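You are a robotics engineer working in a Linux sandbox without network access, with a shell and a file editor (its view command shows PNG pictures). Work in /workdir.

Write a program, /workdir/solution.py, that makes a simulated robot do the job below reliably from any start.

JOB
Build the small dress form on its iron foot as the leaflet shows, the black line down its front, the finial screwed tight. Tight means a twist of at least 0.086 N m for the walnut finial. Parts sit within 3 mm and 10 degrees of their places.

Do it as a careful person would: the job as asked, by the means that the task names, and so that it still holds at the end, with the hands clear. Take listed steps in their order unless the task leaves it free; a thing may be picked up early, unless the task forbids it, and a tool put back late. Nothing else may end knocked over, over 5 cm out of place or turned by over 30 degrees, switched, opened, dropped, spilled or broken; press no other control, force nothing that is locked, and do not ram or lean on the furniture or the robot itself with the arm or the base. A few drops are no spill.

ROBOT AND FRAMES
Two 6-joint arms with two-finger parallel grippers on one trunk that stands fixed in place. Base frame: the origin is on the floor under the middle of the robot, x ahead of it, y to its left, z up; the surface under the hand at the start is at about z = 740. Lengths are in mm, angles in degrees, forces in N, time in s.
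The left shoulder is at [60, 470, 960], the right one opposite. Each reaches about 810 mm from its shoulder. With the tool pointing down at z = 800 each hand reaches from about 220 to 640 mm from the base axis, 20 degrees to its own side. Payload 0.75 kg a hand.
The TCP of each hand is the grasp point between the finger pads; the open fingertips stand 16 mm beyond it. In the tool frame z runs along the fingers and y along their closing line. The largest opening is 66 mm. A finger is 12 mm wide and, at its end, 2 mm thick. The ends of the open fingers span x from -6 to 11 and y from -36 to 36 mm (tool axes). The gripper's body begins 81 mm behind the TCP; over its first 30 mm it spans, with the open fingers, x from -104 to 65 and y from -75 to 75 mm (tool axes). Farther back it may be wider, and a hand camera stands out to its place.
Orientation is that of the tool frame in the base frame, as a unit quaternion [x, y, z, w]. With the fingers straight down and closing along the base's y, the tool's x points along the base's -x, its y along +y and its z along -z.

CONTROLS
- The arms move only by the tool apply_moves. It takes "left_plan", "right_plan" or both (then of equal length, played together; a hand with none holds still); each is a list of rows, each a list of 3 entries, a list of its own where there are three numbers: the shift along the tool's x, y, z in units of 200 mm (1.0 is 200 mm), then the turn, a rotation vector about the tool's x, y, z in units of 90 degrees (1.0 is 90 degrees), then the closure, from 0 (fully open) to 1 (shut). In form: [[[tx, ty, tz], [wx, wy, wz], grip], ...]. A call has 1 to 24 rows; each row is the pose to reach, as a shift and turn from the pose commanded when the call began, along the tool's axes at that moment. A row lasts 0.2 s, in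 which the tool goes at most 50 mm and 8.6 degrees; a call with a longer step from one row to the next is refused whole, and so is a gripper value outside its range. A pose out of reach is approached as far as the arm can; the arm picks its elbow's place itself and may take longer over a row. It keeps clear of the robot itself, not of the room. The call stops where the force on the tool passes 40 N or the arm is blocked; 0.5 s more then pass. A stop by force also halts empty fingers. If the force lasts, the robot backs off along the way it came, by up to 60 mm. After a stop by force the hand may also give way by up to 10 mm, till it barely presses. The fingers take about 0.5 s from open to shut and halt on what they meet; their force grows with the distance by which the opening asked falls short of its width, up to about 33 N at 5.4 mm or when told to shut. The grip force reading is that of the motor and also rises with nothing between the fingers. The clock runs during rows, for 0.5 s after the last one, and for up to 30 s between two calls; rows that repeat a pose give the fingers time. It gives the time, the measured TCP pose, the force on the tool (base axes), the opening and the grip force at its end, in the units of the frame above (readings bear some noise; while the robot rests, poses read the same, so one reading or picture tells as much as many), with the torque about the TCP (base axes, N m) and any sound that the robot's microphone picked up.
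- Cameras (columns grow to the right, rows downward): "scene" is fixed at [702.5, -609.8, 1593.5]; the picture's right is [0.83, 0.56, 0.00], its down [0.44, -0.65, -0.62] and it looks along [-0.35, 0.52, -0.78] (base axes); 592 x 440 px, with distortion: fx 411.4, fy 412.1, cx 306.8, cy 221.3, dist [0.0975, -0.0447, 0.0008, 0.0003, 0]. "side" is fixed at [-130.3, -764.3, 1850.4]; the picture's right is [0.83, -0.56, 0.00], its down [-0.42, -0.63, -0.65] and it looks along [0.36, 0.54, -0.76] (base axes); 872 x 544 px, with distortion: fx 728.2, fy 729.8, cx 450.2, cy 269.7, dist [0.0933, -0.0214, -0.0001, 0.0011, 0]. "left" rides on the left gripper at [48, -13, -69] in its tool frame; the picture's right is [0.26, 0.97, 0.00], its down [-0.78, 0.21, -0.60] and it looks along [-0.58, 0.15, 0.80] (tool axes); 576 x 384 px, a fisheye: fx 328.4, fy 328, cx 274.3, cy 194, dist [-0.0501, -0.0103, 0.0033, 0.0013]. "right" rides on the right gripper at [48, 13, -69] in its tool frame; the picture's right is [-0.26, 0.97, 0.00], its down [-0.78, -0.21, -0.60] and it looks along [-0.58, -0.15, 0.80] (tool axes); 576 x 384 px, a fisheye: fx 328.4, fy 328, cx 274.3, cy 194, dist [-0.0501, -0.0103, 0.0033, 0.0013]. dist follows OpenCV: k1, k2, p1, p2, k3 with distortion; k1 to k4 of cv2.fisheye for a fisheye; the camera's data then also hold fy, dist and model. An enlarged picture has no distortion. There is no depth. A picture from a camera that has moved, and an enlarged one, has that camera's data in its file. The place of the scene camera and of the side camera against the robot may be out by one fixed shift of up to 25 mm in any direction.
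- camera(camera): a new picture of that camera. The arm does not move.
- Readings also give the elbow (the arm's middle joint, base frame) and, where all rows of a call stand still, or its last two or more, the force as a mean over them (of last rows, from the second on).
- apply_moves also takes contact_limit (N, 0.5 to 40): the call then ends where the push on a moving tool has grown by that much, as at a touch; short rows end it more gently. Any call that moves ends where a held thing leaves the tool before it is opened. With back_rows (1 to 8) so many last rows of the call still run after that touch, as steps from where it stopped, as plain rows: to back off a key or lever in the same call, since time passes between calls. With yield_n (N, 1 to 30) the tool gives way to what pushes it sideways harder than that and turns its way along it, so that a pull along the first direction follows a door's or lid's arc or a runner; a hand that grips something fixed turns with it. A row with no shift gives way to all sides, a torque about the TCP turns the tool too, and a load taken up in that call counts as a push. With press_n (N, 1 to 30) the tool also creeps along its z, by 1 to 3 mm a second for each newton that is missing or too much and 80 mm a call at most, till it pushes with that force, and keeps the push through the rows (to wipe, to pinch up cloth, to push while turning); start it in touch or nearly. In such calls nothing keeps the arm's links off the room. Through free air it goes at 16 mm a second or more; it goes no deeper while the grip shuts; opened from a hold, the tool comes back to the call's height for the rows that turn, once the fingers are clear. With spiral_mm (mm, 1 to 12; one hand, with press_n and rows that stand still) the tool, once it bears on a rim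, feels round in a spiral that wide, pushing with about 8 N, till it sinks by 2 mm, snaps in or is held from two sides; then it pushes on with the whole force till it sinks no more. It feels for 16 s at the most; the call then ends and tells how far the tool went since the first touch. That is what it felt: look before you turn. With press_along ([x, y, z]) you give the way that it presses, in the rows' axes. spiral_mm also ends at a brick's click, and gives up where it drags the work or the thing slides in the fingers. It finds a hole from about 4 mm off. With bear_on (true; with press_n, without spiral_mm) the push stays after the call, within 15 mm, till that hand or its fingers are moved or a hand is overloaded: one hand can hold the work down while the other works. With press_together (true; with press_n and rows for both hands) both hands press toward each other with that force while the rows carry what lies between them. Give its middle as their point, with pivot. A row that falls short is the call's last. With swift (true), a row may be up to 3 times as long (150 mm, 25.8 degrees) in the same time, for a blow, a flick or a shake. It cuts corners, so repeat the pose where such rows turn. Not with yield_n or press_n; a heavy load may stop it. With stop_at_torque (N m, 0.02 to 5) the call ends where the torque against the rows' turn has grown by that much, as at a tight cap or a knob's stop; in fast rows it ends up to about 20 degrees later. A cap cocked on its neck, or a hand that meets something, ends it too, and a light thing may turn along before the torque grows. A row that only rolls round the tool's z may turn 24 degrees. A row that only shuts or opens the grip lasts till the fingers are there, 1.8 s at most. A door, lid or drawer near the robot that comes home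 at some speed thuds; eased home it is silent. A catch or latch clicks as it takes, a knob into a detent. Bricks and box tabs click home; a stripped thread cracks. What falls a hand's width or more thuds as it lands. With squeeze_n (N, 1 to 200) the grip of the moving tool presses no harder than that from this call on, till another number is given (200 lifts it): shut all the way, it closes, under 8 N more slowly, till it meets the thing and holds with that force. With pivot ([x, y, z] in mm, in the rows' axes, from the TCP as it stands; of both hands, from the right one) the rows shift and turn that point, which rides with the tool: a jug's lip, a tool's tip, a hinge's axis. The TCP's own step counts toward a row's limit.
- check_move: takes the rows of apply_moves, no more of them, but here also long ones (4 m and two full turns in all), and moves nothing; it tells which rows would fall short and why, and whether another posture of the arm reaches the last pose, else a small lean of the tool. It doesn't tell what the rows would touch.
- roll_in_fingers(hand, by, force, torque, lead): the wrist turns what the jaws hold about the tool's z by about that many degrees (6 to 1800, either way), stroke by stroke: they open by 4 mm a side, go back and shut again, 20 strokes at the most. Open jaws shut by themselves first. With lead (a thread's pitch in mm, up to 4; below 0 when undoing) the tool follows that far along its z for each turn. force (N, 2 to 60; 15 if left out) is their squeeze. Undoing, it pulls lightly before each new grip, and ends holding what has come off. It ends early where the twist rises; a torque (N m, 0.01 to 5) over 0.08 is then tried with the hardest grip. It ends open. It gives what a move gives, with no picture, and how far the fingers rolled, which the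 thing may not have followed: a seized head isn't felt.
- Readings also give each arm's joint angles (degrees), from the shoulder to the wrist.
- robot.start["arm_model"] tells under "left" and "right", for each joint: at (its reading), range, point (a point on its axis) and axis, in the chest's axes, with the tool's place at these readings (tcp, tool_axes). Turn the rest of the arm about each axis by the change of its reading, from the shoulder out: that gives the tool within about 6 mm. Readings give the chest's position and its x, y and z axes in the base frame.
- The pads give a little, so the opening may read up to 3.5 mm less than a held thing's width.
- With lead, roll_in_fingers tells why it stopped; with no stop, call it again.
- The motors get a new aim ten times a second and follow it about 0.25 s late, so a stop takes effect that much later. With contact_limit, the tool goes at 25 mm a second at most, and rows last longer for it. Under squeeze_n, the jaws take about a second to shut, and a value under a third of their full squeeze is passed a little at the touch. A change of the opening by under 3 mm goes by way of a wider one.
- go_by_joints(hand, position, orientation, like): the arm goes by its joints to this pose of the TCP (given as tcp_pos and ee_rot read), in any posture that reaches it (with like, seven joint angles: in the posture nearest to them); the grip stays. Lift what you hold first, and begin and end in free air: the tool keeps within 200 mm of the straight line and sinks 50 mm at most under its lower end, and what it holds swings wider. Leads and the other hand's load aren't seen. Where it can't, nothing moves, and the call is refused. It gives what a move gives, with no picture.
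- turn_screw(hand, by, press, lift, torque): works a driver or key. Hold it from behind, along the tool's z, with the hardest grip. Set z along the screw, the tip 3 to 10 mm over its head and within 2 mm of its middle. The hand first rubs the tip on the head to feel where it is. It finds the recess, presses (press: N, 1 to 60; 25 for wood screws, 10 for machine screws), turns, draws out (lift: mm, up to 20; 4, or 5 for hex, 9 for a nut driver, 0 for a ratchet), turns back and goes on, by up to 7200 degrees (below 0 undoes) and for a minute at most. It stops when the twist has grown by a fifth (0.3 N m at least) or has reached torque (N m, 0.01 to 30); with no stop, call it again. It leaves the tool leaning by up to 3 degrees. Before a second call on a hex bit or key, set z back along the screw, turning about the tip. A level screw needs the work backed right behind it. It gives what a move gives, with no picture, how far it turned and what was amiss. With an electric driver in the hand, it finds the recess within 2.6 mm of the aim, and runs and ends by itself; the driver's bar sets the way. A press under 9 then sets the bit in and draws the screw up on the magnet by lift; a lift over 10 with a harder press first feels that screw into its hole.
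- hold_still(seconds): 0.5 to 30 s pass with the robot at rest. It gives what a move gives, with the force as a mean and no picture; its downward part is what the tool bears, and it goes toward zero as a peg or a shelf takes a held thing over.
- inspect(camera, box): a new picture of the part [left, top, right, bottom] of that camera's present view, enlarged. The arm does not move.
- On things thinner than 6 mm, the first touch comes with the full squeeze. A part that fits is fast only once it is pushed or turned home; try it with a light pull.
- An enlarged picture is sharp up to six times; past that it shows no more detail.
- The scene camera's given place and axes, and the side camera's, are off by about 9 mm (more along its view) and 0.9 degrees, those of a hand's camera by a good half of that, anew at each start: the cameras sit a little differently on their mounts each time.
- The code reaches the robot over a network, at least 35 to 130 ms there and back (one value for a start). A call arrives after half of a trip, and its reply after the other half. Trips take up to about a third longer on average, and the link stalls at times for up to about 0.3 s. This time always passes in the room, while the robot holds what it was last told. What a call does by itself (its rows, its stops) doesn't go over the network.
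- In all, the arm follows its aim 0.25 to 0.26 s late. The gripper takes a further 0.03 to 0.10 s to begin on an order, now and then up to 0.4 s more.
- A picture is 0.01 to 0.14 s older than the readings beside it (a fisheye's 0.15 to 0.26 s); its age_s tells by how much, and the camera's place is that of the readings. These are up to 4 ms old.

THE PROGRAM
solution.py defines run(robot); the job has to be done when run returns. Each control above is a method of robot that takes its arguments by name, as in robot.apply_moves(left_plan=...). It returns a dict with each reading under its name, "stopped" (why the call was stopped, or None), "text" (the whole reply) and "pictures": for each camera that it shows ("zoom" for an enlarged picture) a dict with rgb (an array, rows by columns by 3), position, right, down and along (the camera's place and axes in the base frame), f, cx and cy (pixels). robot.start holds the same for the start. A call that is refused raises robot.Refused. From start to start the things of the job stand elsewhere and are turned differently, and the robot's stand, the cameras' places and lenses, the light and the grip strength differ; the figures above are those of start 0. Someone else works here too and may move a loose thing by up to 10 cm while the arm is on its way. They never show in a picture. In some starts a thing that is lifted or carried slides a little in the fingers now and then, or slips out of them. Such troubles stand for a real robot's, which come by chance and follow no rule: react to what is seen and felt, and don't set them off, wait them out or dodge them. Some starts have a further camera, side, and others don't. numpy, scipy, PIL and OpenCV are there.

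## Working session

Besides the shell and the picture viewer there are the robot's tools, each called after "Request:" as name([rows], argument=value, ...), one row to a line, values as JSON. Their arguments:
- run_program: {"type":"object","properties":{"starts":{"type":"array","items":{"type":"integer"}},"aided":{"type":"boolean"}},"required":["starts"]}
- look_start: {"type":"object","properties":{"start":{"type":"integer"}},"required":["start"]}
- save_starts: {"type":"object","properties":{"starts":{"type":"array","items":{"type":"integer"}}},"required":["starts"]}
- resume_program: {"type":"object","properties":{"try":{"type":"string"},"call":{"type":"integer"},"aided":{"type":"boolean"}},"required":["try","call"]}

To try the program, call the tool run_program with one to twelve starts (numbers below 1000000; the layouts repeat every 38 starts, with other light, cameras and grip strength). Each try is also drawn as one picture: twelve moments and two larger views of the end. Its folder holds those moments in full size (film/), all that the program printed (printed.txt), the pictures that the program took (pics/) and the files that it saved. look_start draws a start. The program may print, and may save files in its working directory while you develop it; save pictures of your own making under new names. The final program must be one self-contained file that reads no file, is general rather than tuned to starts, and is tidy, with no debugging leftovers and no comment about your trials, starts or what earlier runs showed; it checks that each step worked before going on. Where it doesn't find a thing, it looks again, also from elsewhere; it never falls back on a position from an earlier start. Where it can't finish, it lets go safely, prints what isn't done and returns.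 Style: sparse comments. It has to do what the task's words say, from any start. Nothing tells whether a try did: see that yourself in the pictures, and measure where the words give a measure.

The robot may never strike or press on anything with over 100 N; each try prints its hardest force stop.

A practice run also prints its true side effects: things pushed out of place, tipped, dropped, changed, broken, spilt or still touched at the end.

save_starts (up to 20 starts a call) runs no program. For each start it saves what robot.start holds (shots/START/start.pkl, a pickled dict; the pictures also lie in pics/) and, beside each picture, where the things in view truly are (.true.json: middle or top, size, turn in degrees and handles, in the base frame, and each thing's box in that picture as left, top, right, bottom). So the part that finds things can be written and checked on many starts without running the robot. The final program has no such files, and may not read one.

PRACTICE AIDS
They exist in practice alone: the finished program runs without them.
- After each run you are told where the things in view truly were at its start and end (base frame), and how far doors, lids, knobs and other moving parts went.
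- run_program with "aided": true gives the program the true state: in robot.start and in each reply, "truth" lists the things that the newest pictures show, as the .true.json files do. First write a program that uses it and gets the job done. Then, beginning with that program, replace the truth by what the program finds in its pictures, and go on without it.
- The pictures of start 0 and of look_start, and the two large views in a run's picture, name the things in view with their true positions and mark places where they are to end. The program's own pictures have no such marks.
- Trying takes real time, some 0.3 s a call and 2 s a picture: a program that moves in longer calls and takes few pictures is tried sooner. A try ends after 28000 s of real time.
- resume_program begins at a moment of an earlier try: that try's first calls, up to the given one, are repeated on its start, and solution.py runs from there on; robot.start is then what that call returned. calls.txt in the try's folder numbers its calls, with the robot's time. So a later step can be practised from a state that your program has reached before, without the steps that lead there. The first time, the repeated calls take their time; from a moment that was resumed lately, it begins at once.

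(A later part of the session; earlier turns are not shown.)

```bash
cd /workdir; cat src/c_vision.py
```

```text
# ---------------------------------------------------------------- pictures

# Ranges of hue, saturation and value.
PAINTS = {"red": (-8, 12, .45, 1, 110, 255), "orange": (19, 34, .55, 1, 150, 255),
          "yellow": (44, 64, .45, 1, 140, 255), "green": (90, 125, .35, 1, 60, 255),
          "teal": (155, 185, .35, 1, 80, 255), "blue": (218, 248, .3, 1, 70, 255),
          "purple": (280, 330, .3, 1, 60, 255), "linen": (25, 65, .15, .52, 130, 255),
          "walnut": (12, 30, .3, .75, 35, 200), "brass": (30, 56, .4, 1, 60, 255),
          "iron": (-60, 42, 0, .3, 25, 130), "silver": (-180, 180, 0, .33, 70, 255),
          "white": (-180, 180, 0, .2, 170, 255)}


def contrast(change):
    """Size of a change of log colour, in which hue counts for more than brightness."""
    r, g, b = change[..., 0], change[..., 1], change[..., 2]
    return np.sqrt(np.maximum(2 * (r * r + g * g + b * b) - 5 / 9 * (r + g + b) ** 2, 0))


class Pinhole:
    def __init__(self, camera_pose, f, centre, size):
        self.pose, self.f, self.centre, self.size = camera_pose, f, np.array(centre), np.array(size)

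    @property
    def eye(self):
        return self.pose[:3, 3]

    def pixel(self, points):
        seen = (points - self.eye) @ self.pose[:3, :3]
        return seen[..., :2] / np.maximum(seen[..., 2:], 2) * self.f + self.centre

    def ray(self, pixel):
        xy = (np.asarray(pixel, float) - self.centre) / self.f
        return np.concatenate([xy, np.ones_like(xy[..., :1])], -1) @ self.pose[:3, :3].T

    def shows(self, points, margin=3):
        pixels = self.pixel(points)
        return ((pixels > margin) & (pixels < self.size - 1 - margin)).all(-1)

    def grain(self, point):
        """Millimetres per pixel at a point."""
        return max((point - self.eye) @ self.pose[:3, 2], 20) / self.f

    def outline(self, part, T, count):
        """About `count` points on the edges that a part at pose T shows, their pixels and their normals there."""
        eye = apply(inv(T), self.eye)
        edges = [solid.points[solid.edges_from(eye)] for solid in part.solids]
        owner = np.repeat(np.arange(len(edges)), [len(e) for e in edges])
        ends = np.concatenate(edges)
        seen = self.pixel(apply(T, ends))
        run = np.r_[0, np.cumsum(norm(seen[:, 1] - seen[:, 0]) + 1e-9)]
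        at = (np.arange(count) + 0.5) * run[-1] / count
        i = np.searchsorted(run, at) - 1
        ways = ends[i, 1] - ends[i, 0]
        points = ends[i, 0] + ways * ((at - run[i]) / (run[i + 1] - run[i]))[:, None]
        keep = unhidden(part, eye, points, owner[i])
        points, ways = apply(T, points[keep]), unit(ways[keep]) @ T[:3, :3].T
        pixels = self.pixel(points)
        return points, pixels, unit(self.pixel(points + 0.05 * ways) - pixels)[:, ::-1] * [1, -1]

    def patches(self, part, T):
        """For each paint of a part, points that ought to show it."""
        owner = np.repeat(np.arange(len(part.solids)), [len(solid.probes) for solid in part.solids])
        probes = np.concatenate([solid.probes for solid in part.solids])
        keep = unhidden(part, apply(inv(T), self.eye), probes, owner)
        return [(solid.paint, apply(T, probes[keep & (owner == k)])) for k, solid in enumerate(part.solids)
                if solid.paint and keep[owner == k].any()]


def unhidden(part, eye, points, owner):
    keep = np.ones(len(points), bool)
    for k, solid in enumerate(part.solids):
        if not solid.flat:
            test = keep & (owner != k)
            keep[test] = ~solid.hides(eye, points[test], -0.5)
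    return keep


class View(Pinhole):
    """An enlarged picture. Blockers, each (solid, pose, margin), are what stands in its way."""

    def __init__(self, picture, camera):
        super().__init__(None, picture["f"], (picture["cx"], picture["cy"]), picture["rgb"].shape[1::-1])
        self.tone = cv2.GaussianBlur(np.log(picture["rgb"].astype(np.float32) + 40), (0, 0), 0.9)
        self.camera = camera
        self.motors, self.width = (camera.arm.motors, camera.arm.width) if camera.arm else (None, None)
        self.refresh()

    def refresh(self):
        arm = self.camera.arm
        self.pose = self.camera.pose(self.motors)
        self.blockers = [(FINGER, T, 1.5) for T in finger_poses(arm.fk(self.motors + arm.offset), self.width)] \
            if arm else []

    def clear(self, points, blockers=()):
        keep = self.shows(points)
        for solid, T, margin in [*self.blockers, *blockers]:
            into = inv(T)
            keep[keep] = ~solid.hides(apply(into, self.eye), apply(into, points[keep]), margin)
        return keep

    def sample(self, pixels, image=None):
        return cv2.remap(self.tone if image is None else image, pixels.astype(np.float32), None, cv2.INTER_LINEAR,
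                         borderMode=cv2.BORDER_REPLICATE)

    def find_edges(self, pixels, normals, reach):
        """For each pixel, the offset along its normal to the likeliest edge, and that edge's strength (0 to 1)."""
        steps = np.arange(-int(reach) - 2, int(reach) + 3, dtype=float)
        across = normals[:, None, ::-1] * [1, -1]
        lanes = [self.sample(pixels[:, None] + normals[:, None] * steps[:, None] + k * across) for k in (-2, 0, 2)]
        mean = sum(lanes) / 3
        slope = contrast(mean[:, 2:] - mean[:, :-2]) / 2
        skew = contrast(lanes[2] - lanes[0])[:, 2:-2] / 4
        before, here, after = slope[:, :-2], slope[:, 1:-1], slope[:, 2:]
        clean = np.maximum(here - 1.2 * skew - 0.004, 0)
        strength = clean / (clean + 0.025) * ((here >= before) & (here > after))
        offset = steps[2:-2] + np.clip(0.5 * (after - before) / np.maximum(2 * here - before - after, 1e-6), -1, 1)
        best = (strength * np.exp(-(offset / reach) ** 2)).argmax(1)
        rows = np.arange(len(best))
        return offset[rows, best], strength[rows, best]


def likeness(tone, paint):
    """How well colours match a paint, from 0 to 1. Overexposed ones may be paler."""
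    h0, h1, s0, s1, v0, v1 = PAINTS[paint]
    h, s, v = cv2.split(cv2.cvtColor(np.maximum(np.exp(tone) - 40, 1), cv2.COLOR_RGB2HSV))
    off_hue = np.maximum(np.abs(wrap(h - (h0 + h1) / 2)) - (h1 - h0) / 2, 0) * np.minimum(s / 0.2, 1)
    s0 = s0 - 0.02 * (v - 240).clip(0, 12)
    return np.exp(-(off_hue / 6) ** 2 - ((s - s.clip(s0, s1)) / 0.12) ** 2 - (np.log(v / v.clip(v0, v1)) / 0.3) ** 2)


class Chart(Pinhole):
    """A view redrawn coarsely, square to the x-y plane of `frame`, to try many places of a part at once."""

    def __init__(self, view, frame, radius, grain, blockers=(), faint=0.04):
        eye, size = apply(inv(frame), view.eye), int(2 * radius / grain)
        super().__init__(frame @ pose(eye, (180, 0, 0)), eye[2] / grain,
                         size / 2 + eye[:2] * [1, -1] / grain, (size, size))
        grid = self.eye + eye[2] * self.ray(np.dstack(np.meshgrid(np.arange(size), np.arange(size))))
        blur = 0.4 * grain / view.grain(frame[:3, 3])
        self.tone = view.sample(view.pixel(grid), cv2.GaussianBlur(view.tone, (0, 0), blur))
        known = view.shows(grid).astype(np.uint8)
        for solid, T, _ in [*view.blockers, *blockers]:
            corners = self.pixel(apply(T, solid.corners)).clip(-1e5, 1e5)
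            cv2.fillConvexPoly(known, cv2.convexHull(corners.astype(np.int32)), 0)
        self.known = cv2.erode(known, np.ones((5, 5))) > 0
        gx, gy = cv2.Sobel(self.tone, -1, 1, 0) / 8, cv2.Sobel(self.tone, -1, 0, 1) / 8
        slopes = [contrast(gx * math.cos(a) + gy * math.sin(a)) for a in np.arange(8) * math.pi / 8]
        self.step, self.edges, self.paints = grain, [], {}
        for k in range(8):
            clean = np.maximum(slopes[k] - 1.2 * slopes[k - 4], 0)
            clean /= clean + faint
            clean = (cv2.dilate(clean, np.ones((3, 3))) + clean) / 2
            self.edges.append(cv2.GaussianBlur(np.where(self.known, clean, np.float32(0.2)), (0, 0), 0.7))

    def slide(self, part, T, radius):
        """The best score, and its pose, among the shifts of pose T within the plane."""
        grain = self.grain(apply(T, part.middle))
        n = math.ceil(radius / grain)

        def mean(images, pixels):
            corners = np.clip(np.round(pixels).astype(int) - n, 0, self.size - 2 * n - 1).tolist()
            return sum(im[y:y + 2 * n + 1, x:x + 2 * n + 1] for im, (x, y) in zip(images, corners)) / len(corners)

        _, pixels, normals = self.outline(part, T, 80)
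        facing = np.round(np.arctan2(normals[:, 1], normals[:, 0]) / math.pi * 8).astype(int) % 8
        score = mean([self.edges[k] for k in facing], pixels)
        for paint, points in self.patches(part, T):
            score = score * (0.4 + 0.6 * mean(itertools.repeat(self.paint(paint)), self.pixel(points)))
        y, x = np.unravel_index(score.argmax(), score.shape)
        return float(score[y, x]), moved(T, self.pose[:3, :2] @ [x - n, y - n] * grain)

    def paint(self, name):
        if name not in self.paints:
            self.paints[name] = np.where(self.known, likeness(self.tone, name), np.float32(0.2))
        return self.paints[name]

    def hints(self, part, radius):
        """Where all the paints of a part show within that distance."""
        grain, found = self.step, True
        for solid in part.solids[:2]:
            if solid.paint:
                k = max(2, int(0.5 * np.ptp(solid.corners, axis=0)[:2].min() / grain))
                solid_there = (cv2.blur(self.paint(solid.paint), (k, k)) > 0.5).astype(np.uint8)
                found = found & (cv2.dilate(solid_there, np.ones((int(2 * radius / grain),) * 2)) > 0)
        return found


class Fit:
    """A part's pose, fitted to the edges of a view from a guess whose doubt (mm, degrees; base axes) is given."""

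    def __init__(self, view, part, guess, doubt, blockers=(), reach=3.0):
        prior = np.diag(1 / np.square(doubt, dtype=float))
        self.grain = grain = view.grain(apply(guess, part.middle))
        self.pose, self.quality, self.share = guess, 0.0, 0.0
        count = int(np.clip(4 * part.radius / grain, 100, 320))
        for reach in np.geomspace(np.clip(reach / grain, 4, 30), 2.5, 6):
            points, pixels, normals = view.outline(part, self.pose, count)
            keep = view.clear(points, blockers)
            if keep.sum() < 20:
                return
            points, pixels, normals = points[keep], pixels[keep], normals[keep]
            miss, strength = view.find_edges(pixels, normals, reach)
            seen = apply(inv(view.pose), points)
            pull = np.c_[normals, -(normals * seen[:, :2]).sum(1) / seen[:, 2]] * view.f / seen[:, 2:]
            pull = pull @ view.pose[:3, :3].T
            rates = np.c_[pull, np.radians(np.cross(points - self.pose[:3, 3], pull))]
            back, hold, step = np.concatenate(gap(self.pose, guess)), prior * (reach / 2.5) ** 2, np.zeros(6)
            for width in (reach, reach / 2, reach / 3):
                weight = strength / (1 + ((miss - rates @ step) / width) ** 2) ** 2 / (1 + (0.25 / grain) ** 2)
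                step = np.linalg.solve((rates.T * weight) @ rates + hold, rates.T @ (weight * miss) + hold @ back)
            self.pose = moved(self.pose, step[:3], step[3:])
        close = np.exp(-((miss - rates @ step) / max(1.2, 0.35 / grain)) ** 2)
        self.share = keep.mean()
        self.quality = (close * np.minimum(strength / 0.4, 1)).mean() * min(1.0, 0.6 + 0.6 * self.share)
        for paint, points in view.patches(part, self.pose):
            points = points[view.clear(points, blockers)]
            match = likeness(view.sample(view.pixel(points)[None]), paint).mean() if len(points) else 0.3
            self.quality *= min(1.0, 0.5 + 1.2 * match)


class Camera:
    def __init__(self, robot, name, arm=None):
        self.robot, self.name, self.arm = robot, name, arm
        self.lens = lens = robot.start["pictures"][name]
        u, _, v = np.linalg.svd(np.c_[lens["right"], lens["down"], lens["along"]])
        self.mount = pose(lens["position"])
        self.mount[:3, :3] = u @ v
        if arm:
            self.mount = inv(arm.tool) @ self.mount
        self.error = np.zeros(6)

    def pose(self, motors):
        carrier = self.arm.fk(motors + self.arm.offset) if self.arm else np.eye(4)
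        return carrier @ self.mount @ pose(self.error[:3], self.error[3:])

    def take(self, centre, radius):
        """A view of a ball of space, or None where the camera does not see it."""
        lens, size = self.lens, self.lens["rgb"].shape[1::-1]
        centre = apply(inv(self.pose(self.arm and self.arm.motors)), centre)
        rim = apply(levelled(pose(centre), unit(centre)), oval(0, radius, n=16))
        angle = np.minimum(np.arctan2(norm(rim[:, :2]), rim[:, 2]), 0.75)
        out = angle if self.arm else np.tan(angle)
        out = out * (1 + lens["dist"][0] * out ** 2 + lens["dist"][1] * out ** 4)
        pixels = (unit(rim[:, :2]) * out[:, None] * lens["f"] + [lens["cx"], lens["cy"]]).clip(0, size)
        if centre[2] <= 0 or np.ptp(pixels, axis=0).min() < 20:
            return None
        box = np.r_[pixels.min(0), pixels.max(0)].round().astype(int).tolist()
        return View(self.robot.inspect(camera=self.name, box=box)["pictures"]["zoom"], self)
```

```bash
cd /workdir; cat src/d_arm.py src/e_bench.py
```

```text
# ---------------------------------------------------------------- arms

CRANK, LINK, HAND, OPENING = 59.6, 300.0, 199.7, 66.0
LOWEST, HIGHEST = np.array([-165, -60, 14, -165, 13, -165]), np.array([165, 66, 160, 165, 121, 165])
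PARK = np.array([0.0, -25, 108, 0, 97, 0])
PLAY = np.array([0.25, 0.6, 0.3, 0.13, 0.1, 0.2])
PAD = np.array([2.5, 0.0, 9.0])
FINGER = Solid([rectangle(-75, -20, 20, 5, 26), rectangle(-45, -28, 30, 4, 28),
                rectangle(-22, -19, 20, 2.5, 22), rectangle(16, -2.5, 8, 0, 2)])


class Trouble(Exception):
    """A step did not work out."""


def finger_poses(tool, width):
    return [tool @ np.diag([1, side, 1, 1]) @ pose((0, width / 2, 0)) for side in (1, -1)]


def hinge(axis, angle, shift=(0, 0, 0)):
    c, s = math.cos(math.radians(angle)), math.sin(math.radians(angle))
    x, y, z = shift
    if axis == "y":
        return np.array([[c, 0, s, x], [0, 1, 0, y], [-s, 0, c, z], [0, 0, 0, 1]])
    return np.array([[c, -s, 0, x], [s, c, 0, y], [0, 0, 1, z], [0, 0, 0, 1]])


class Arm:
    """Works in true joint angles: what the motors read, plus offsets that the pictures give."""

    def __init__(self, robot, side):
        self.robot, self.side = robot, side
        self.shoulder = np.add(robot.start["chest position"], robot.start["arm_model"][side]["point"][1])
        self.offset, self.sag, self.trend = np.zeros(6), np.zeros(6), np.zeros(6)
        self.closure, self.load, self.grip = 0.0, None, None
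        self.read(robot.start)
        self.command = self.aim = self.motors
        self.camera = Camera(robot, side, self)

    def fk(self, q):
        return (hinge("z", q[0], self.shoulder) @ hinge("y", q[1]) @ hinge("y", q[2], (CRANK, 0, LINK))
                @ hinge("z", q[3], (0, 0, LINK)) @ hinge("y", q[4]) @ hinge("z", q[5], (0, 0, HAND)))

    def ik(self, T):
        x, y, z = T[:3, 3] - HAND * T[:3, 2] - self.shoulder
        upper, crank = math.hypot(CRANK, LINK), math.degrees(math.atan2(CRANK, LINK))
        d = min(max(math.hypot(x, y, z), 20), upper + LINK - 1e-6)
        swing, lean = math.degrees(math.atan2(y, x)), math.degrees(math.atan2(math.hypot(x, y), z))
        first = lean - math.degrees(math.acos((upper ** 2 + d * d - LINK ** 2) / (2 * upper * d))) - crank
        second = lean + math.degrees(math.acos((LINK ** 2 + d * d - upper ** 2) / (2 * LINK * d)))
        M = (hinge("z", swing) @ hinge("y", second)).T @ T
        wrist = math.atan2(M[1, 2], M[0, 2]), math.acos(max(-1, min(1, M[2, 2]))), math.atan2(M[2, 1], -M[2, 0])
        return np.array([swing, first, second - first, *map(math.degrees, wrist)])

    def solve(self, T, spare=0):
        q = self.ik(T)
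        return q if ((q > LOWEST + spare) & (q < HIGHEST - spare)).all() else None

    @property
    def joints(self):
        return self.motors + self.offset

    @property
    def tool(self):
        return self.fk(self.joints)

    @property
    def load_pose(self):
        return self.tool @ inv(self.grip)

    def read(self, reply):
        *axis, w = reply[self.side + "_ee_rot"]
        turn = unit(axis) * 2 * math.degrees(math.atan2(norm(axis), w))
        self.motors = self.ik(pose(reply[self.side + "_tcp_pos"], turn))
        self.width = reply[self.side + "_width"]
        return reply

    def reset(self, q):
        """Goes to a posture by the robot's own path, after which the commanded pose is known exactly."""
        T = self.fk(q - self.offset)
        turn = np.radians(turn_of(T))
        mirror = 1 if self.side == "right" else -1
        self.read(self.robot.go_by_joints(
            hand=self.side, position=T[:3, 3].tolist(),
            orientation=[*(unit(turn) * math.sin(norm(turn) / 2)).tolist(), math.cos(norm(turn) / 2)],
            like=np.insert((q - self.offset) * [mirror, 1, 1, mirror, 1, mirror], 2, 0).tolist()))
        self.command, self.aim = q - self.offset, q

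    def send(self, commands, **options):
        start = inv(self.fk(self.command))
        steps = [start @ self.fk(q) for q in commands]
        rows = [[(T[:3, 3] / 200).tolist(), (turn_of(T) / 90).tolist(), self.closure] for T in steps]
        reply = self.read(self.robot.apply_moves(**{self.side + "_plan": rows}, **options))
        self.command = commands[-1]
        if reply["stopped"] or norm(gap(self.fk(self.command), self.fk(self.motors))[0]) > 45:
            self.command, self.aim, self.astray = self.motors, self.joints, True
            raise Trouble(f"the {self.side} arm stopped: {reply['stopped'] or 'short of its aim'}")
        return reply

    def follow(self, path, rest=1):
        """Plays postures, one a row, leading each joint by its friction."""
        commands = []
        for q in path:
            self.trend = np.clip(self.trend + (q - self.aim) / 0.1, -1, 1)
            self.aim = q
            commands.append(q - self.offset + self.sag + PLAY * self.trend)
        self.send(commands + commands[-1:] * rest)

    def travel(self, stations):
        """Sweeps through postures in free air, gently at both ends."""
        stations = [self.aim, *stations]
        dense = np.concatenate([np.linspace(a, b, 25) for a, b in zip(stations, stations[1:])])
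        poses = [self.fk(q) for q in dense]
        steps = [max(norm(s) / 40, norm(t) / 7.2) + 1e-6 for s, t in map(gap, poses, poses[1:])]
        run = np.r_[0, np.cumsum(steps)]
        calls = math.ceil(run[-1] / 21)
        rows = np.arange(math.ceil(run[-1] / calls + 1))
        pace = np.minimum(np.minimum(rows, rows[::-1]) + 0.5, 1)
        for k in range(calls):
            at = (k + np.cumsum(pace) / pace.sum()) * run[-1] / calls
            self.follow(np.transpose([np.interp(at, run, column) for column in dense.T]), int(k == calls - 1))
        self.learn()

    def learn(self):
        self.sag = (self.sag + 0.6 * (self.aim - self.joints)).clip(-2, 2)
        self.aim = self.joints

    def glide(self, T, step=12.0, rest=1):
        """Moves the tool along a straight line."""
        start = self.fk(self.aim)
        shift, turn = gap(start, T)
        n = math.ceil(max(norm(shift) / step, norm(turn) / 6, 0.5))
        path = [self.ik(moved(start, shift * k / n, turn * k / n)) for k in range(1, n + 1)]
        for first in range(0, n, 22):
            self.follow(path[first:first + 22], rest)

    def open(self, width=OPENING):
        self.closure = max(0.0, 1 - width / OPENING)
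        self.send([self.command])

    def shut(self):
        self.open(0)


# ---------------------------------------------------------------- what is where

FOUND, SURE = 0.52, 0.68


class Bench:
    """The known places of things, and the sightings from which the arms and their cameras are calibrated."""

    def __init__(self, arms):
        self.arms = arms
        self.kit, self.board, self.leaflet = make_kit(), make_board(), make_leaflet()
        self.table = 740.0
        self.trails, self.old_trails = {}, []

    def standing(self, *without):
        return [(part, part.pose) for part in self.kit if part.pose is not None and part not in without]

    def blockers(self, view, centre, radius, *without):
        """The known parts that may hide a ball of space."""
        ray = centre - view.eye
        return [(part.solids[0], T, 1.0) for part, T in self.standing(*without)
                if (part.centre - view.eye) @ ray > 0 and view.eye[2] > T[2, 3] + part.top
                and norm(np.cross(part.centre - view.eye, unit(ray))) < radius + part.radius]

    def on_board(self, points):
        """How far inside the board's edge points lie."""
        return (BOARD[:2] - np.abs(apply(inv(self.board.pose), points)[..., :2])).min(-1)

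    def rested(self, view, part, fit):
        """A fitted pose, moved along the line of sight until it rests on the board or on the table."""
        T = fit.pose
        centre = apply(T, part.middle)
        inside = self.on_board(centre) if self.board.pose is not None else 20
        if tilt_of(T) < (12 if inside > 8 else 4):
            T = placed(levelled(T), part.middle, centre)
            inside += 8
        level = self.table + BOARD[2] * (inside > 2)
        ray = unit(centre - view.eye)
        further = (level - apply(T, part.corners)[:, 2].min()) / ray[2]
        return moved(T, ray * further) if abs(further) < 4 * depth_doubt(view, part, fit) else T

    def note(self, view, part, fit):
        """Takes a fit as the place of a loose part."""
        T = self.rested(view, part, fit)
        if part.pose is None or norm(gap(part.pose, T)[0]) > 8:
            self.forget(part)
        part.pose = T
        self.log(view, part, fit)

    def log(self, view, part, fit):
        if view.camera.arm:
            seen = apply(inv(view.pose), apply(fit.pose, part.middle))
            self.trails.setdefault(part, []).append((view.camera, view.motors, seen, depth_doubt(view, part, fit)))

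    def forget(self, part):
        if part in self.trails:
            self.old_trails.append((self.trails.pop(part), self.known_height(part)))
        part.pose = None

    def known_height(self, part):
        flat = part.pose is not None and tilt_of(part.pose) < 1 and part.pose[2, 3] < self.table + 22
        if flat and (self.board.pose is None or self.on_board(part.centre) > 8):
            return BOARD[2] + part.middle[2]
        return None

    def calibrate(self):
        """Joint offsets, camera mounts and table height that make all sightings of each thing agree."""
        left, right = self.arms
        knobs = [(arm, values, i) for arm in self.arms for values in (arm.offset, arm.camera.error) for i in range(6)]
        prior = 1 / np.square([1, 0.7, 0.7, 2.5, 2, 5, 4, 4, 5, 0.6, 0.6, 0.6] * 2 + [3.0])
        trails = self.old_trails + [(trail, self.known_height(part)) for part, trail in self.trails.items()]
        for tolerance in (40, 15, 6, 3, 2.5):
            H = np.diag(prior)
            g = -prior * np.array([values[i] for _, values, i in knobs] + [self.table - 740])
            cache = {}
            for trail, height in trails:
                terms = []
                for camera, motors, seen, depth in trail:
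                    if id(motors) not in cache:
                        cache[id(motors)] = camera_rates(camera, motors, knobs)
                    C, rates = cache[id(motors)]
                    ray = C[:3, :3] @ unit(seen)
                    spread = np.eye(3) * (0.3 + 0.0015 * norm(seen)) ** 2 + np.outer(ray, ray) * depth ** 2
                    terms.append((apply(C, seen), (rates @ np.r_[seen, 1]).T, np.linalg.inv(spread)))
                if height:
                    rates = np.zeros((3, len(prior)))
                    rates[2, -1] = 1
                    terms.append((UP * (self.table + height), rates, np.diag([0, 0, 4.0])))
                places, rates, weights = map(np.array, zip(*terms))
                W = weights
                for _ in range(4):
                    miss = places - np.linalg.solve(W.sum(0), np.einsum("nij,nj->i", W, places))
                    off = np.einsum("ni,nij,nj->n", miss, weights, miss)
                    used, W = W, weights / (1 + off / tolerance ** 2)[:, None, None]
                rates = rates - np.linalg.solve(used.sum(0), (used @ rates).sum(0))
                H += np.einsum("nia,nib->ab", rates, used @ rates)
                g -= np.einsum("ni,nia->a", miss, used @ rates)
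            step = np.linalg.solve(H, g)
            for (_, values, i), change in zip(knobs, step):
                values[i] += change
            self.table += step[-1]

    def spot(self, view, part, guesses, radius, doubt=(6, 6, 6, 5, 5, 10), blockers=()):
        """The best fit of a part within a distance of guesses that share their middle, or None."""
        if view is None:
            return None
        centre = apply(guesses[0], part.middle)
        sight = unit(view.eye - centre)
        normal = UP if sight[2] > 0.5 else sight
        extent = radius + 1.1 * part.radius / (sight @ normal) + 4
        blockers = [*blockers, *self.blockers(view, centre, extent, part)]
        grain = max(1.4 * view.grain(centre), extent / 90, part.radius / 45)
        chart = Chart(view, levelled(pose(centre), normal), extent, grain)
        fit = best_fit(view, chart, part, [chart.slide(part, T, radius) for T in guesses], doubt, blockers)
        return fit if fit.quality > FOUND else None

    def scan(self, view, parts, beyond=60, tumbled=False):
        """Searches a whole view, up to a distance beyond the board, for loose parts: a list of (part, fit)."""
        level = self.table + BOARD[2]
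        cell = np.clip(0.11 * (view.eye[2] - level), 20, 50)
        cells = np.array([(x, y, level) for x in np.arange(200 + cell, 850, 2 * cell)
                          for y in np.arange(-900, 900, 2 * cell)])
        cells = cells[view.clear(cells[:, None] + rectangle(14, -cell, cell, -cell, cell) * [0.6, 0.6, 1]).any(1)]
        cells = cells[self.in_range(cells, beyond, cell)]
        if not len(cells) or not parts:
            return []
        centre, radius = (cells.min(0) + cells.max(0)) / 2 + UP * 14, np.ptp(cells, axis=0).max() / 2 + cell + 75
        chart = Chart(view, pose(centre), radius, max(1.3, radius / 250), self.blockers(view, centre, radius))
        columns, rows = chart.pixel(cells + UP * 14).astype(int).T
        found = []
        for part in parts:
            attitudes = part.attitudes(tumbled)
            hinted = cells[chart.hints(part, cell + 0.4 * part.radius)[rows, columns]]
            scores = [max(chart.slide(part, moved(T, c), cell + 2)[0] for T in attitudes[::2]) for c in hinted]
            for k in np.argsort(scores)[::-1][:3]:
                if scores[k] > max(0.15, 0.7 * max(scores)):
                    slides = [chart.slide(part, moved(T, hinted[k]), cell + 2) for T in attitudes]
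                    blockers = self.blockers(view, hinted[k], 2 * cell + part.radius)
                    fit = best_fit(view, chart, part, slides, (15, 15, 15, 5, 5, 10), blockers)
                    if fit.quality > FOUND + 0.08 * part.round and fit.share > 0.6:
                        found.append((part, fit))
        return [(part, fit) for part, fit in found if self.in_range(fit.pose[:3, 3], beyond)]

    def in_range(self, points, beyond, slack=0):
        """On the robot's side the table ends just past the board."""
        if self.board.pose is None:
            return points[..., 0] < 700 + slack
        ahead = apply(inv(self.board.pose), points)[..., 0] + BOARD[0]
        return (self.on_board(points) > -beyond - slack) & (ahead > -40 - slack)

    def adopt(self, sightings):
        """Places the parts that have no place yet by the best sightings that don't fall on another part."""
        for view, part, fit in sorted(sightings, key=lambda s: -s[2].quality - 0.3 * (s[1].radius > 33)):
            centre = apply(self.rested(view, part, fit), part.middle)
            if part.pose is None and all(other.distance(apply(inv(T), [[*centre[:2], other.centre[2]]]))[0] > 5
                                         for other, T in self.standing()):
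                part.pose = self.rested(view, part, fit)

    def digest(self, views):
        """Finds the kit and the board in overlapping views from both hands, and calibrates on them."""
        foot, column, plate, *torso, neck, ring, finial = self.kit
        for view in views:
            self.adopt([(view, *hit) for hit in self.scan(view, [p for p in (foot, *torso) if p.pose is None])])
        self.review(views, 55)
        self.find_board(views)
        wanted, sightings = [column, plate, neck, ring, finial], []
        for view in views:
            hits = self.scan(view, wanted)
            sightings += [(view, *hit) for hit in hits]
            self.adopt([(view, part, fit) for part, fit in hits if part.radius > 33 and fit.quality > SURE])
            wanted = [part for part in wanted if part.pose is None]
        self.adopt(sightings)
        self.review(views, 8)

    def review(self, views, radius):
        self.trails, best = {}, {}
        for view in views:
            for part, T in self.standing():
                fit = view.clear(part.centre[None])[0] and self.spot(view, part, [T], radius, (15, 15, 15, 4, 4, 10))
                if fit and fit.share > 0.6:
                    self.log(view, part, fit)
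                    if part not in best or fit.quality > best[part][1].quality:
                        best[part] = view, fit, inv(view.pose) @ fit.pose
        self.calibrate()
        for view in views:
            view.refresh()
        for part, (view, fit, seen) in best.items():
            fit.pose = view.pose @ seen
            part.pose = self.rested(view, part, fit)

    def find_board(self, views):
        places = np.array([part.centre for part, _ in self.standing()])
        frame = pose((*(places.min(0) + places.max(0))[:2] / 2, self.table + BOARD[2]))
        total, count = 0, 0
        for view in views:
            chart = Chart(view, frame, 680, 3.5, faint=0.02)
            total, count = total + np.array(chart.edges) * chart.known, count + chart.known
        chart.edges = (total + 0.05) / (count + 0.25)
        self.board.pose = max((chart.slide(self.board, frame @ spin(yaw), 220) for yaw in np.arange(-20, 20, 0.7)),
                              key=lambda slide: slide[0])[1]
        for doubt in (3, 0.2):
            for view in views:
                fit = Fit(view, self.board, self.board.pose, [doubt, doubt, 1e-3, 1e-4, 1e-4, doubt / 5], reach=5)
                if fit.quality > 0.3:
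                    self.board.pose = fit.pose

    def find_leaflet(self, cameras):
        """Trues the fixed cameras on the board. Unseen, the leaflet is taken to stand right at the board's edge."""
        board, leaflet, best = self.board, self.leaflet, FOUND
        leaflet.pose = board.pose @ pose((BOARD[0] + 30, 0, -BOARD[2]))
        for camera in cameras:
            view = camera.take(board.centre + UP * 60, 520)
            fit = self.spot(view, board, [board.pose], 40, (20, 20, 20, 1, 1, 1.5))
            if fit:
                camera.mount = board.pose @ inv(fit.pose) @ camera.mount
                view.refresh()
                guess = board.pose @ pose((BOARD[0] + 80, 0, -BOARD[2]))
                chart = Chart(view, pose(apply(guess, leaflet.middle)), 750, 5, faint=0.03)
                slides = [chart.slide(leaflet, guess @ pose((0, y, 0), (0, 0, yaw)), 45)
                          for y in (-135, -45, 45, 135) for yaw in range(-20, 21, 2)]
                for _, T in sorted(slides, key=lambda slide: -slide[0])[:5]:
                    fit = Fit(view, leaflet, T, (30, 30, 2, 0.3, 2, 3), reach=12)
                    if fit.quality > best:
                        leaflet.pose, best = levelled(fit.pose), fit.quality


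def depth_doubt(view, part, fit):
    return 0.4 + norm(fit.pose[:3, 3] - view.eye) * (0.1 + 0.3 * fit.grain) / part.radius


def camera_rates(camera, motors, knobs):
    """A hand camera's pose, and how it changes with each calibrated value."""
    C = camera.pose(motors)
    rates = np.zeros((len(knobs) + 1, 3, 4))
    for k, (arm, values, i) in enumerate(knobs):
        if arm is camera.arm:
            values[i] += 0.01
            rates[k] = (camera.pose(motors) - C)[:3] / 0.01
            values[i] -= 0.01
    return C, rates


def best_fit(view, chart, part, slides, doubt, blockers):
    """Fits the best few distinct slides, and, if none convinces, the best one leaning each way."""
    starts = []
    for _, T in sorted(slides, key=lambda slide: -slide[0]):
        if len(starts) < 3 and all(norm(gap(T, other)[1]) > 40 for other in starts):
            starts.append(T)
    reach = max(2.5, 2 * chart.step)
    fit = max((Fit(view, part, T, doubt, blockers, reach) for T in starts), key=lambda f: f.quality)
    if 0.2 < fit.quality < SURE and doubt[3] > 2:
        centre = apply(fit.pose, part.middle)
        leans = [placed(moved(T, 0, heading(way) * lean), part.middle, centre)
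                 for T in starts[:2] for way in range(0, 360, 45) for lean in (16, 36)]
        leans = sorted((chart.slide(part, T, 8) for T in leans), key=lambda slide: -slide[0])[:3]
        fit = max([fit] + [Fit(view, part, T, doubt, blockers, reach) for _, T in leans], key=lambda f: f.quality)
    return fit
```

```bash
cd /workdir; cat src/f_plan.py
```

```text
# ---------------------------------------------------------------- planning

STANDOFF = 60.0


def block(x0, x1, y0, y1, z0, z1):
    sides = [np.linspace(a, b, math.ceil((b - a) / 24) + 1) for a, b in ((x0, x1), (y0, y1), (z0, z1))]
    return np.array([p for p in itertools.product(*sides) if any(v in (s[0], s[-1]) for v, s in zip(p, sides))])


# The rail, the camera, the bracket and the wrist.
HAND_POINTS = np.r_[block(-24, 24, -79, 79, -97, -71), block(24, 68, -26, 26, -90, -66),
                    block(-117, -35, -28, 28, -135, -90), block(-36, 36, -36, 36, -225, -100)]
FINGER_POINTS = np.concatenate([np.linspace(a, b, 6) for a, b in zip(FINGER.points, FINGER.points[4:])])
FOREARM_POINTS = block(-24, 24, -24, 24, 0, LINK)[::2]


def backed(T, distance):
    return T @ pose((0, 0, -distance))


class Grip:
    """A pose of the tool in a part's frame: pads at a point, closing line turned by yaw, fingers leaning about it."""

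    def __init__(self, point, yaw, lean, width, cost=0.0):
        self.pose = placed(hinge("z", yaw) @ hinge("y", 180 - lean), PAD, point)
        self.width, self.cost = width, cost + abs(lean) / 30
        self.point, self.yaw, self.lean = point, yaw, lean
        self.opening = min(OPENING, width + 24)


def grips_for(part, T):
    leans = (0, 12, -12, 24, -24, 34, -34, 44, -44, 53, -53)
    height = {"foot": 24, "column": 44, "plate": 9.5, "ring": 9.2, "neck": 12, "finial": 15}.get(part.name, 11.5)
    body = part.solids[0]
    width = np.ptp(body.corners[:, 1])
    if part.round:
        level = bearing(np.cross(T[2, :3], UP)) + 90
        if tilt_of(T) > 60:
            height = min(height, 0.65 * part.height)
        return [Grip(UP * (height + abs(lean) / 20), level + yaw, lean, min(width, 29))
                for lean in leans for yaw in range(0, 360, 15)]
    grips = [Grip((0, body.middle[1], height + abs(lean) / 30), yaw, lean, width) for lean in leans for yaw in (0, 180)]
    key = np.ptp(part.solids[1].corners, axis=0)
    return grips + [Grip(UP * (part.height + 8.5), yaw + skew, lean, key[1 - yaw // 90 % 2],
                         2 + yaw % 180 / 90 + abs(skew) / 10)
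                    for yaw in range(0, 360, 90) for skew in (0, 20, -20) for lean in leans]


class Planner:
    def __init__(self, bench):
        self.bench = bench
        self.builder = self.site = None

    def body(self, arm, q, width, load=None):
        tool = arm.fk(q)
        forearm = hinge("z", q[0], arm.shoulder) @ hinge("y", q[1]) @ hinge("y", q[2], (CRANK, 0, LINK))
        finger = FINGER_POINTS + [0, width / 2, 0]
        hand = np.r_[finger, finger * [1, -1, 1], HAND_POINTS]
        if load:
            hand = np.r_[hand, apply(inv(arm.grip), load.corners[::2])]
        return np.r_[apply(tool, hand), apply(forearm, FOREARM_POINTS)]

    def clearance(self, points, things):
        """The least distance from the parts, the leaflet and, less strictly, the ground."""
        bench = self.bench
        if bench.leaflet.pose is None:
            return np.minimum(points[:, 2] - bench.table - 120, 730 - points[:, 0]).min()
        least = (points[:, 2] - bench.table - BOARD[2] * (bench.on_board(points) > -1)).min() + 3
        x, y, z = apply(inv(bench.leaflet.pose), points).T
        back, half, top = LEAFLET
        least = min(least, np.maximum.reduce([0.87 * (z * back / top - x), np.abs(y) - half, z - top]).min() - 8)
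        for part, T in things:
            near = points[norm(points - apply(T, part.middle)) < part.radius + 35]
            if len(near):
                stacked = T[2, 3] > bench.table + 25
                least = min(least, part.distance(apply(inv(T), near)).min() - 10 * stacked)
        return least

    def room(self, arm, postures):
        """The clearance of an arm, as it is now loaded, from everything, the other arm included."""
        points = np.concatenate([self.body(arm, q, arm.width if arm.load else OPENING, arm.load) for q in postures])
        other = self.other(arm)
        balls = apply(other.tool, [(0, 0, -25), (-25, 0, -105), (0, 0, -195)])
        apart = (norm(points[:, None] - balls) - [70, 100, 60]).min()
        return min(apart, self.clearance(points, self.bench.standing(arm.load)))

    def other(self, arm):
        return next(a for a in self.bench.arms if a is not arm)

    def route(self, arm, goal):
        """Postures that lead to the goal through free air."""
        start = arm.aim

        def lifted(q, z):
            T = arm.fk(q)
            if z <= T[2, 3]:
                return q
            inward = -heading(q[0])
            return next((p for d in range(0, 200, 15)
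                         if (p := arm.solve(moved(T, UP * (z - T[2, 3]) + inward * d), 3)) is not None), q)

        def free(stations, margin):
            for a, b in zip(stations, stations[1:]):
                n = int(np.max(np.abs(b - a) / [2, 2, 3, 6, 6, 10])) + 3
                sweep = np.linspace(a, b, n)[1:-1]
                needed = min([margin] + [self.room(arm, [q]) - 2 for q in (a, b) if q is start or q is goal])
                ends = [self.room(arm, [q]) for q in (a, b) if q is not start and q is not goal]
                if min([self.room(arm, sweep), *ends]) < needed or n > 9 and self.room(arm, sweep[3:-3]) < margin:
                    return False
            return True

        top = max(arm.fk(q)[2, 3] for q in (start, goal))
        heights = sorted([top] + [self.bench.table + z for z in (0, 110, 160, 230, 300, 370, 430)])
        ways = [[lifted(start, z), lifted(goal, z)] for z in heights]
        ways += [[a, np.r_[a[0], PARK[1:]], np.r_[b[0], PARK[1:5], b[5]], b] for a, b in ways[::2]]
        for margin in (22, 10):
            for way in ways:
                stations = [start] + [q for q in way if q is not start and q is not goal] + [goal]
                if free(stations, margin):
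                    return stations[1:]
        raise Trouble(f"the {arm.side} arm finds no free way")

    def gaze(self, arm, point, distance, roll=None, slant=0, azimuth=0, aside=40):
        """A posture whose camera sees a point, `aside` degrees off the fingers, from about the given direction."""
        outward = bearing(point - arm.shoulder)
        options = []
        for s, a, r in itertools.product(range(0, 90, 10), (0, 30, -30), range(-160, 180, 20)):
            sight = hinge("z", outward + azimuth + a, point) @ hinge("y", 180 - s) @ hinge("z", r, (0, 0, -distance))
            q = arm.solve(placed(sight @ hinge("y", aside), arm.camera.mount[:3, 3], sight[:3, 3]), 8)
            if q is not None:
                turn = np.abs(q - arm.aim).max() / 2 if roll is None else abs(wrap(r - roll))
                options.append((abs(s - slant) * 3 + abs(a) / 2 + turn, q))
        return next((q for _, q in sorted(options, key=lambda o: o[0]) if self.room(arm, [q]) > 25), None)

    def reaches(self, arm, T, grip, things):
        """The posture for a grip on a part at pose T, if there is room for it. May narrow the grip's opening."""
        tool = T @ grip.pose
        q = arm.solve(tool, 9) if tool[2, 2] < -0.5 and abs(tool[2, 1]) < 0.4 else None
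        if q is None or (above := arm.solve(backed(tool, STANDOFF), 4)) is None:
            return None
        if self.clearance(self.body(arm, above, OPENING), things) > 8:
            for opening in (grip.opening, min(grip.opening, grip.width + 8)):
                if self.clearance(self.body(arm, q, opening), things) > 3:
                    grip.opening = opening
                    return q
        return None

    def pickups(self, arm, part, T, things, most=np.inf):
        """The grips by which an arm can take a part at pose T, the best first."""
        options = []
        for grip in grips_for(part, T):
            if grip.cost <= most and (q := arm.solve(T @ grip.pose, 9)) is not None:
                options.append((grip.cost + (abs(q[5] - arm.aim[5]) + abs(q[5]) + abs(q[3])) / 400, grip))
        return (grip for _, grip in sorted(options, key=lambda o: o[0])
                if self.reaches(arm, T, grip, things) is not None)

    def stack(self, part):
        """The form on its site as it will stand before that part goes on, and the part's seat."""
        kit, T = self.bench.kit, self.site
        below = []
        for lower in kit[:kit.index(part)]:
            below.append((lower, T))
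            T = raised(T, lower.height)
        return below, T

    def later(self, part):
        """The things that will stand about when it is that part's turn."""
        kit = self.bench.kit
        return self.stack(part)[0] + self.bench.standing(*kit[:kit.index(part) + 1])

    def mounting_grip(self, part, T):
        """A straight grip by which the builder can both take the part from pose T and seat it."""
        seat = self.stack(part)[1]
        options = []
        for grip in itertools.islice(self.pickups(self.builder, part, T, self.later(part), 0), 6):
            q = self.builder.solve(seat @ grip.pose, 6) if part.keyed else self.builder.ik(T @ grip.pose)
            if q is not None:
                options.append((abs(q[5] - self.builder.ik(T @ grip.pose)[5]) + 10 * len(options), grip))
        return min(options, key=lambda o: o[0])[1] if options else None

    def off_lane(self, points, site):
        """Distance from the line along which the foot slides to a site."""
        start = self.bench.kit[0].pose[:2, 3]
        way, offsets = site[:2] - start, points[..., :2] - start
        return norm(offsets - way * np.clip(offsets @ way / (way @ way + 1e-6), 0, 1)[..., None])

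    def board_grid(self, margin, spacing=20):
        x, y = BOARD[:2] - margin
        return apply(self.bench.board.pose, [(a, b, 0) for a in np.linspace(-x, x, int(2 * x / spacing) + 1)
                                             for b in np.linspace(-y, y, int(2 * y / spacing) + 1)])

    def choose_site(self):
        """The arm that builds, a place for the foot over which it can hold its hand upright, and a dock nearby
        where the other arm can leave parts for it."""
        foot = self.bench.kit[0]
        loose = [part for part, T in self.bench.standing(foot) if across(T[:3, 3], foot.centre) > 10]
        places = np.array([part.centre for part in loose]).reshape(-1, 3)
        sizes = np.array([part.half.max() for part in loose])
        docks, options = self.board_grid(25), []
        for arm in self.bench.arms:
            fetched = (across(places, arm.shoulder) > 590).sum()
            cost = (np.maximum(across(docks, self.other(arm).shoulder) - 580, 0) / 50
                    + np.maximum(across(docks, arm.shoulder) - 570, 0)
                    + (across(docks[:, None], places) < 50 + sizes).sum(1))
            for site in [foot.pose[:3, 3], *self.board_grid(72)]:
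                if 330 < across(site, arm.shoulder) < 460:
                    docking = cost + np.maximum(175 - across(docks, site), 0) / 15
                    blocking = (self.off_lane(places, site) < 68 + sizes) | (across(places, site) < 125)
                    total = across(site, foot.centre) / 100 + 1.5 * blocking.sum() + fetched
                    options.append((total + docking.min() * (fetched > 0), arm, site, docks[docking.argmin()]))
        if not options:
            raise Trouble("neither arm can work over the board")
        _, self.builder, site, self.dock = min(options, key=lambda o: o[0])
        self.site = placed(foot.pose, (0, 0, 0), site)

    def foot_astray(self):
        return across(self.bench.kit[0].centre, self.site[:3, 3]) > 15

    def haul(self, grip):
        """Postures that draw the foot to its site, the hand righting itself on the way."""
        foot = self.bench.kit[0]
        start, way = foot.pose @ grip.pose, (self.site - foot.pose)[:3, 3] * [1, 1, 0]
        way += unit(way) * 10
        return [self.builder.ik(placed(start @ hinge("y", max(grip.lean - 12, 0) * s), PAD,
                                       apply(start, PAD) + way * s - 2 * UP))
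                for s in np.linspace(0, 1, int(norm(way) / 14) + 5)]

    def hauling_grip(self):
        foot = self.bench.kit[0]
        outward = bearing(foot.centre + self.site[:3, 3] - 2 * self.builder.shoulder) - yaw_of(foot.pose)
        for lean in range(12, 54, 3):
            grip = Grip(UP * 25, outward, lean, 27)
            if self.reaches(self.builder, foot.pose, grip, []) is not None:
                return grip
        raise Trouble("the foot is out of reach")

    def lane(self):
        """Points that the foot and the hand will sweep through."""
        foot, grip = self.bench.kit[0], self.hauling_grip()
        rims = [apply(foot.pose, oval(z, 64, n=24)) + (self.site - foot.pose)[:3, 3] * s
                for s in np.linspace(0.1, 1, 15) for z in (2, 20)]
        return np.concatenate(rims + [self.body(self.builder, q, grip.opening) for q in self.haul(grip)[::2]])

    def in_the_way(self):
        """A part that lies in the foot's lane, or could not be reached once the form stands."""
        lane = self.lane() if self.foot_astray() else None
        for part, T in self.bench.standing(self.bench.kit[0]):
            if lane is not None and part.distance(apply(inv(T), lane)).min() < 6:
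                return part
            if not any(any(self.pickups(arm, part, T, self.later(part))) for arm in self.bench.arms):
                return part
        return None

    def relocation(self, part, for_later):
        """An arm, a grip and an upright pose on the board from which the builder can mount the part, or None."""
        things = self.bench.standing(part)
        lane = self.lane() if self.foot_astray() else np.zeros((1, 3))
        others = np.concatenate([lane[lane[:, 2] < self.bench.table + 90], *(apply(T, p.corners) for p, T in things)])
        places = self.board_grid(22)
        space = np.min([across(places, other.centre) - other.half.mean() for other, _ in things], 0)
        space = np.minimum(space, self.off_lane(places, self.site[:3, 3]) - 64)
        if for_later:
            space = np.minimum(space, across(places, self.dock) - 50)
        space -= part.half.mean()
        apart, reach = across(places, self.site[:3, 3]), across(places, self.builder.shoulder)
        cost = np.maximum(50 - space, 0) * 4 + np.maximum(180 - apart, 0) * 3 + np.maximum(reach - 550, 0)
        cost += np.maximum(40 - self.bench.on_board(places), 0) * 2
        usable = (space > 8) & (reach > 250) & (reach < 585)
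        for most, arm in itertools.product((1.9, np.inf), (self.builder, self.other(self.builder))):
            grips = list(itertools.islice(self.pickups(arm, part, part.pose, things, most), 150))
            grips = grips[::1 + len(grips) // 45]
            within = usable & (across(places, arm.shoulder) < 760) & bool(grips)
            way = across(places, part.centre if arm is self.builder else arm.shoulder)
            for place in places[within][np.argsort((cost + way)[within])][:80]:
                for grip, T in self.settings(arm, part, grips, place):
                    if (part.distance(apply(inv(T), others)).min() > 9
                            and self.reaches(arm, T, grip, things) is not None and self.mounting_grip(part, T)):
                        return arm, grip, T
        return None

    def settings(self, arm, part, grips, place):
        """Grips and upright poses at a place, with the hand pointing about outward or turned as little as may be."""
        options = []
        for grip in grips:
            taken = arm.ik(part.pose @ grip.pose)
            outward = bearing(place - arm.shoulder) - grip.yaw
            for yaw in range(0, 360, 30):
                T = hinge("z", outward + yaw, place)
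                if (q := arm.solve(T @ grip.pose, 9)) is not None:
                    options.append((grip.cost + np.abs(q - taken).max() / 150 + abs(taken[5]) / 400, grip, T))
        return [option[1:] for option in sorted(options, key=lambda o: o[0])[:12]]
```

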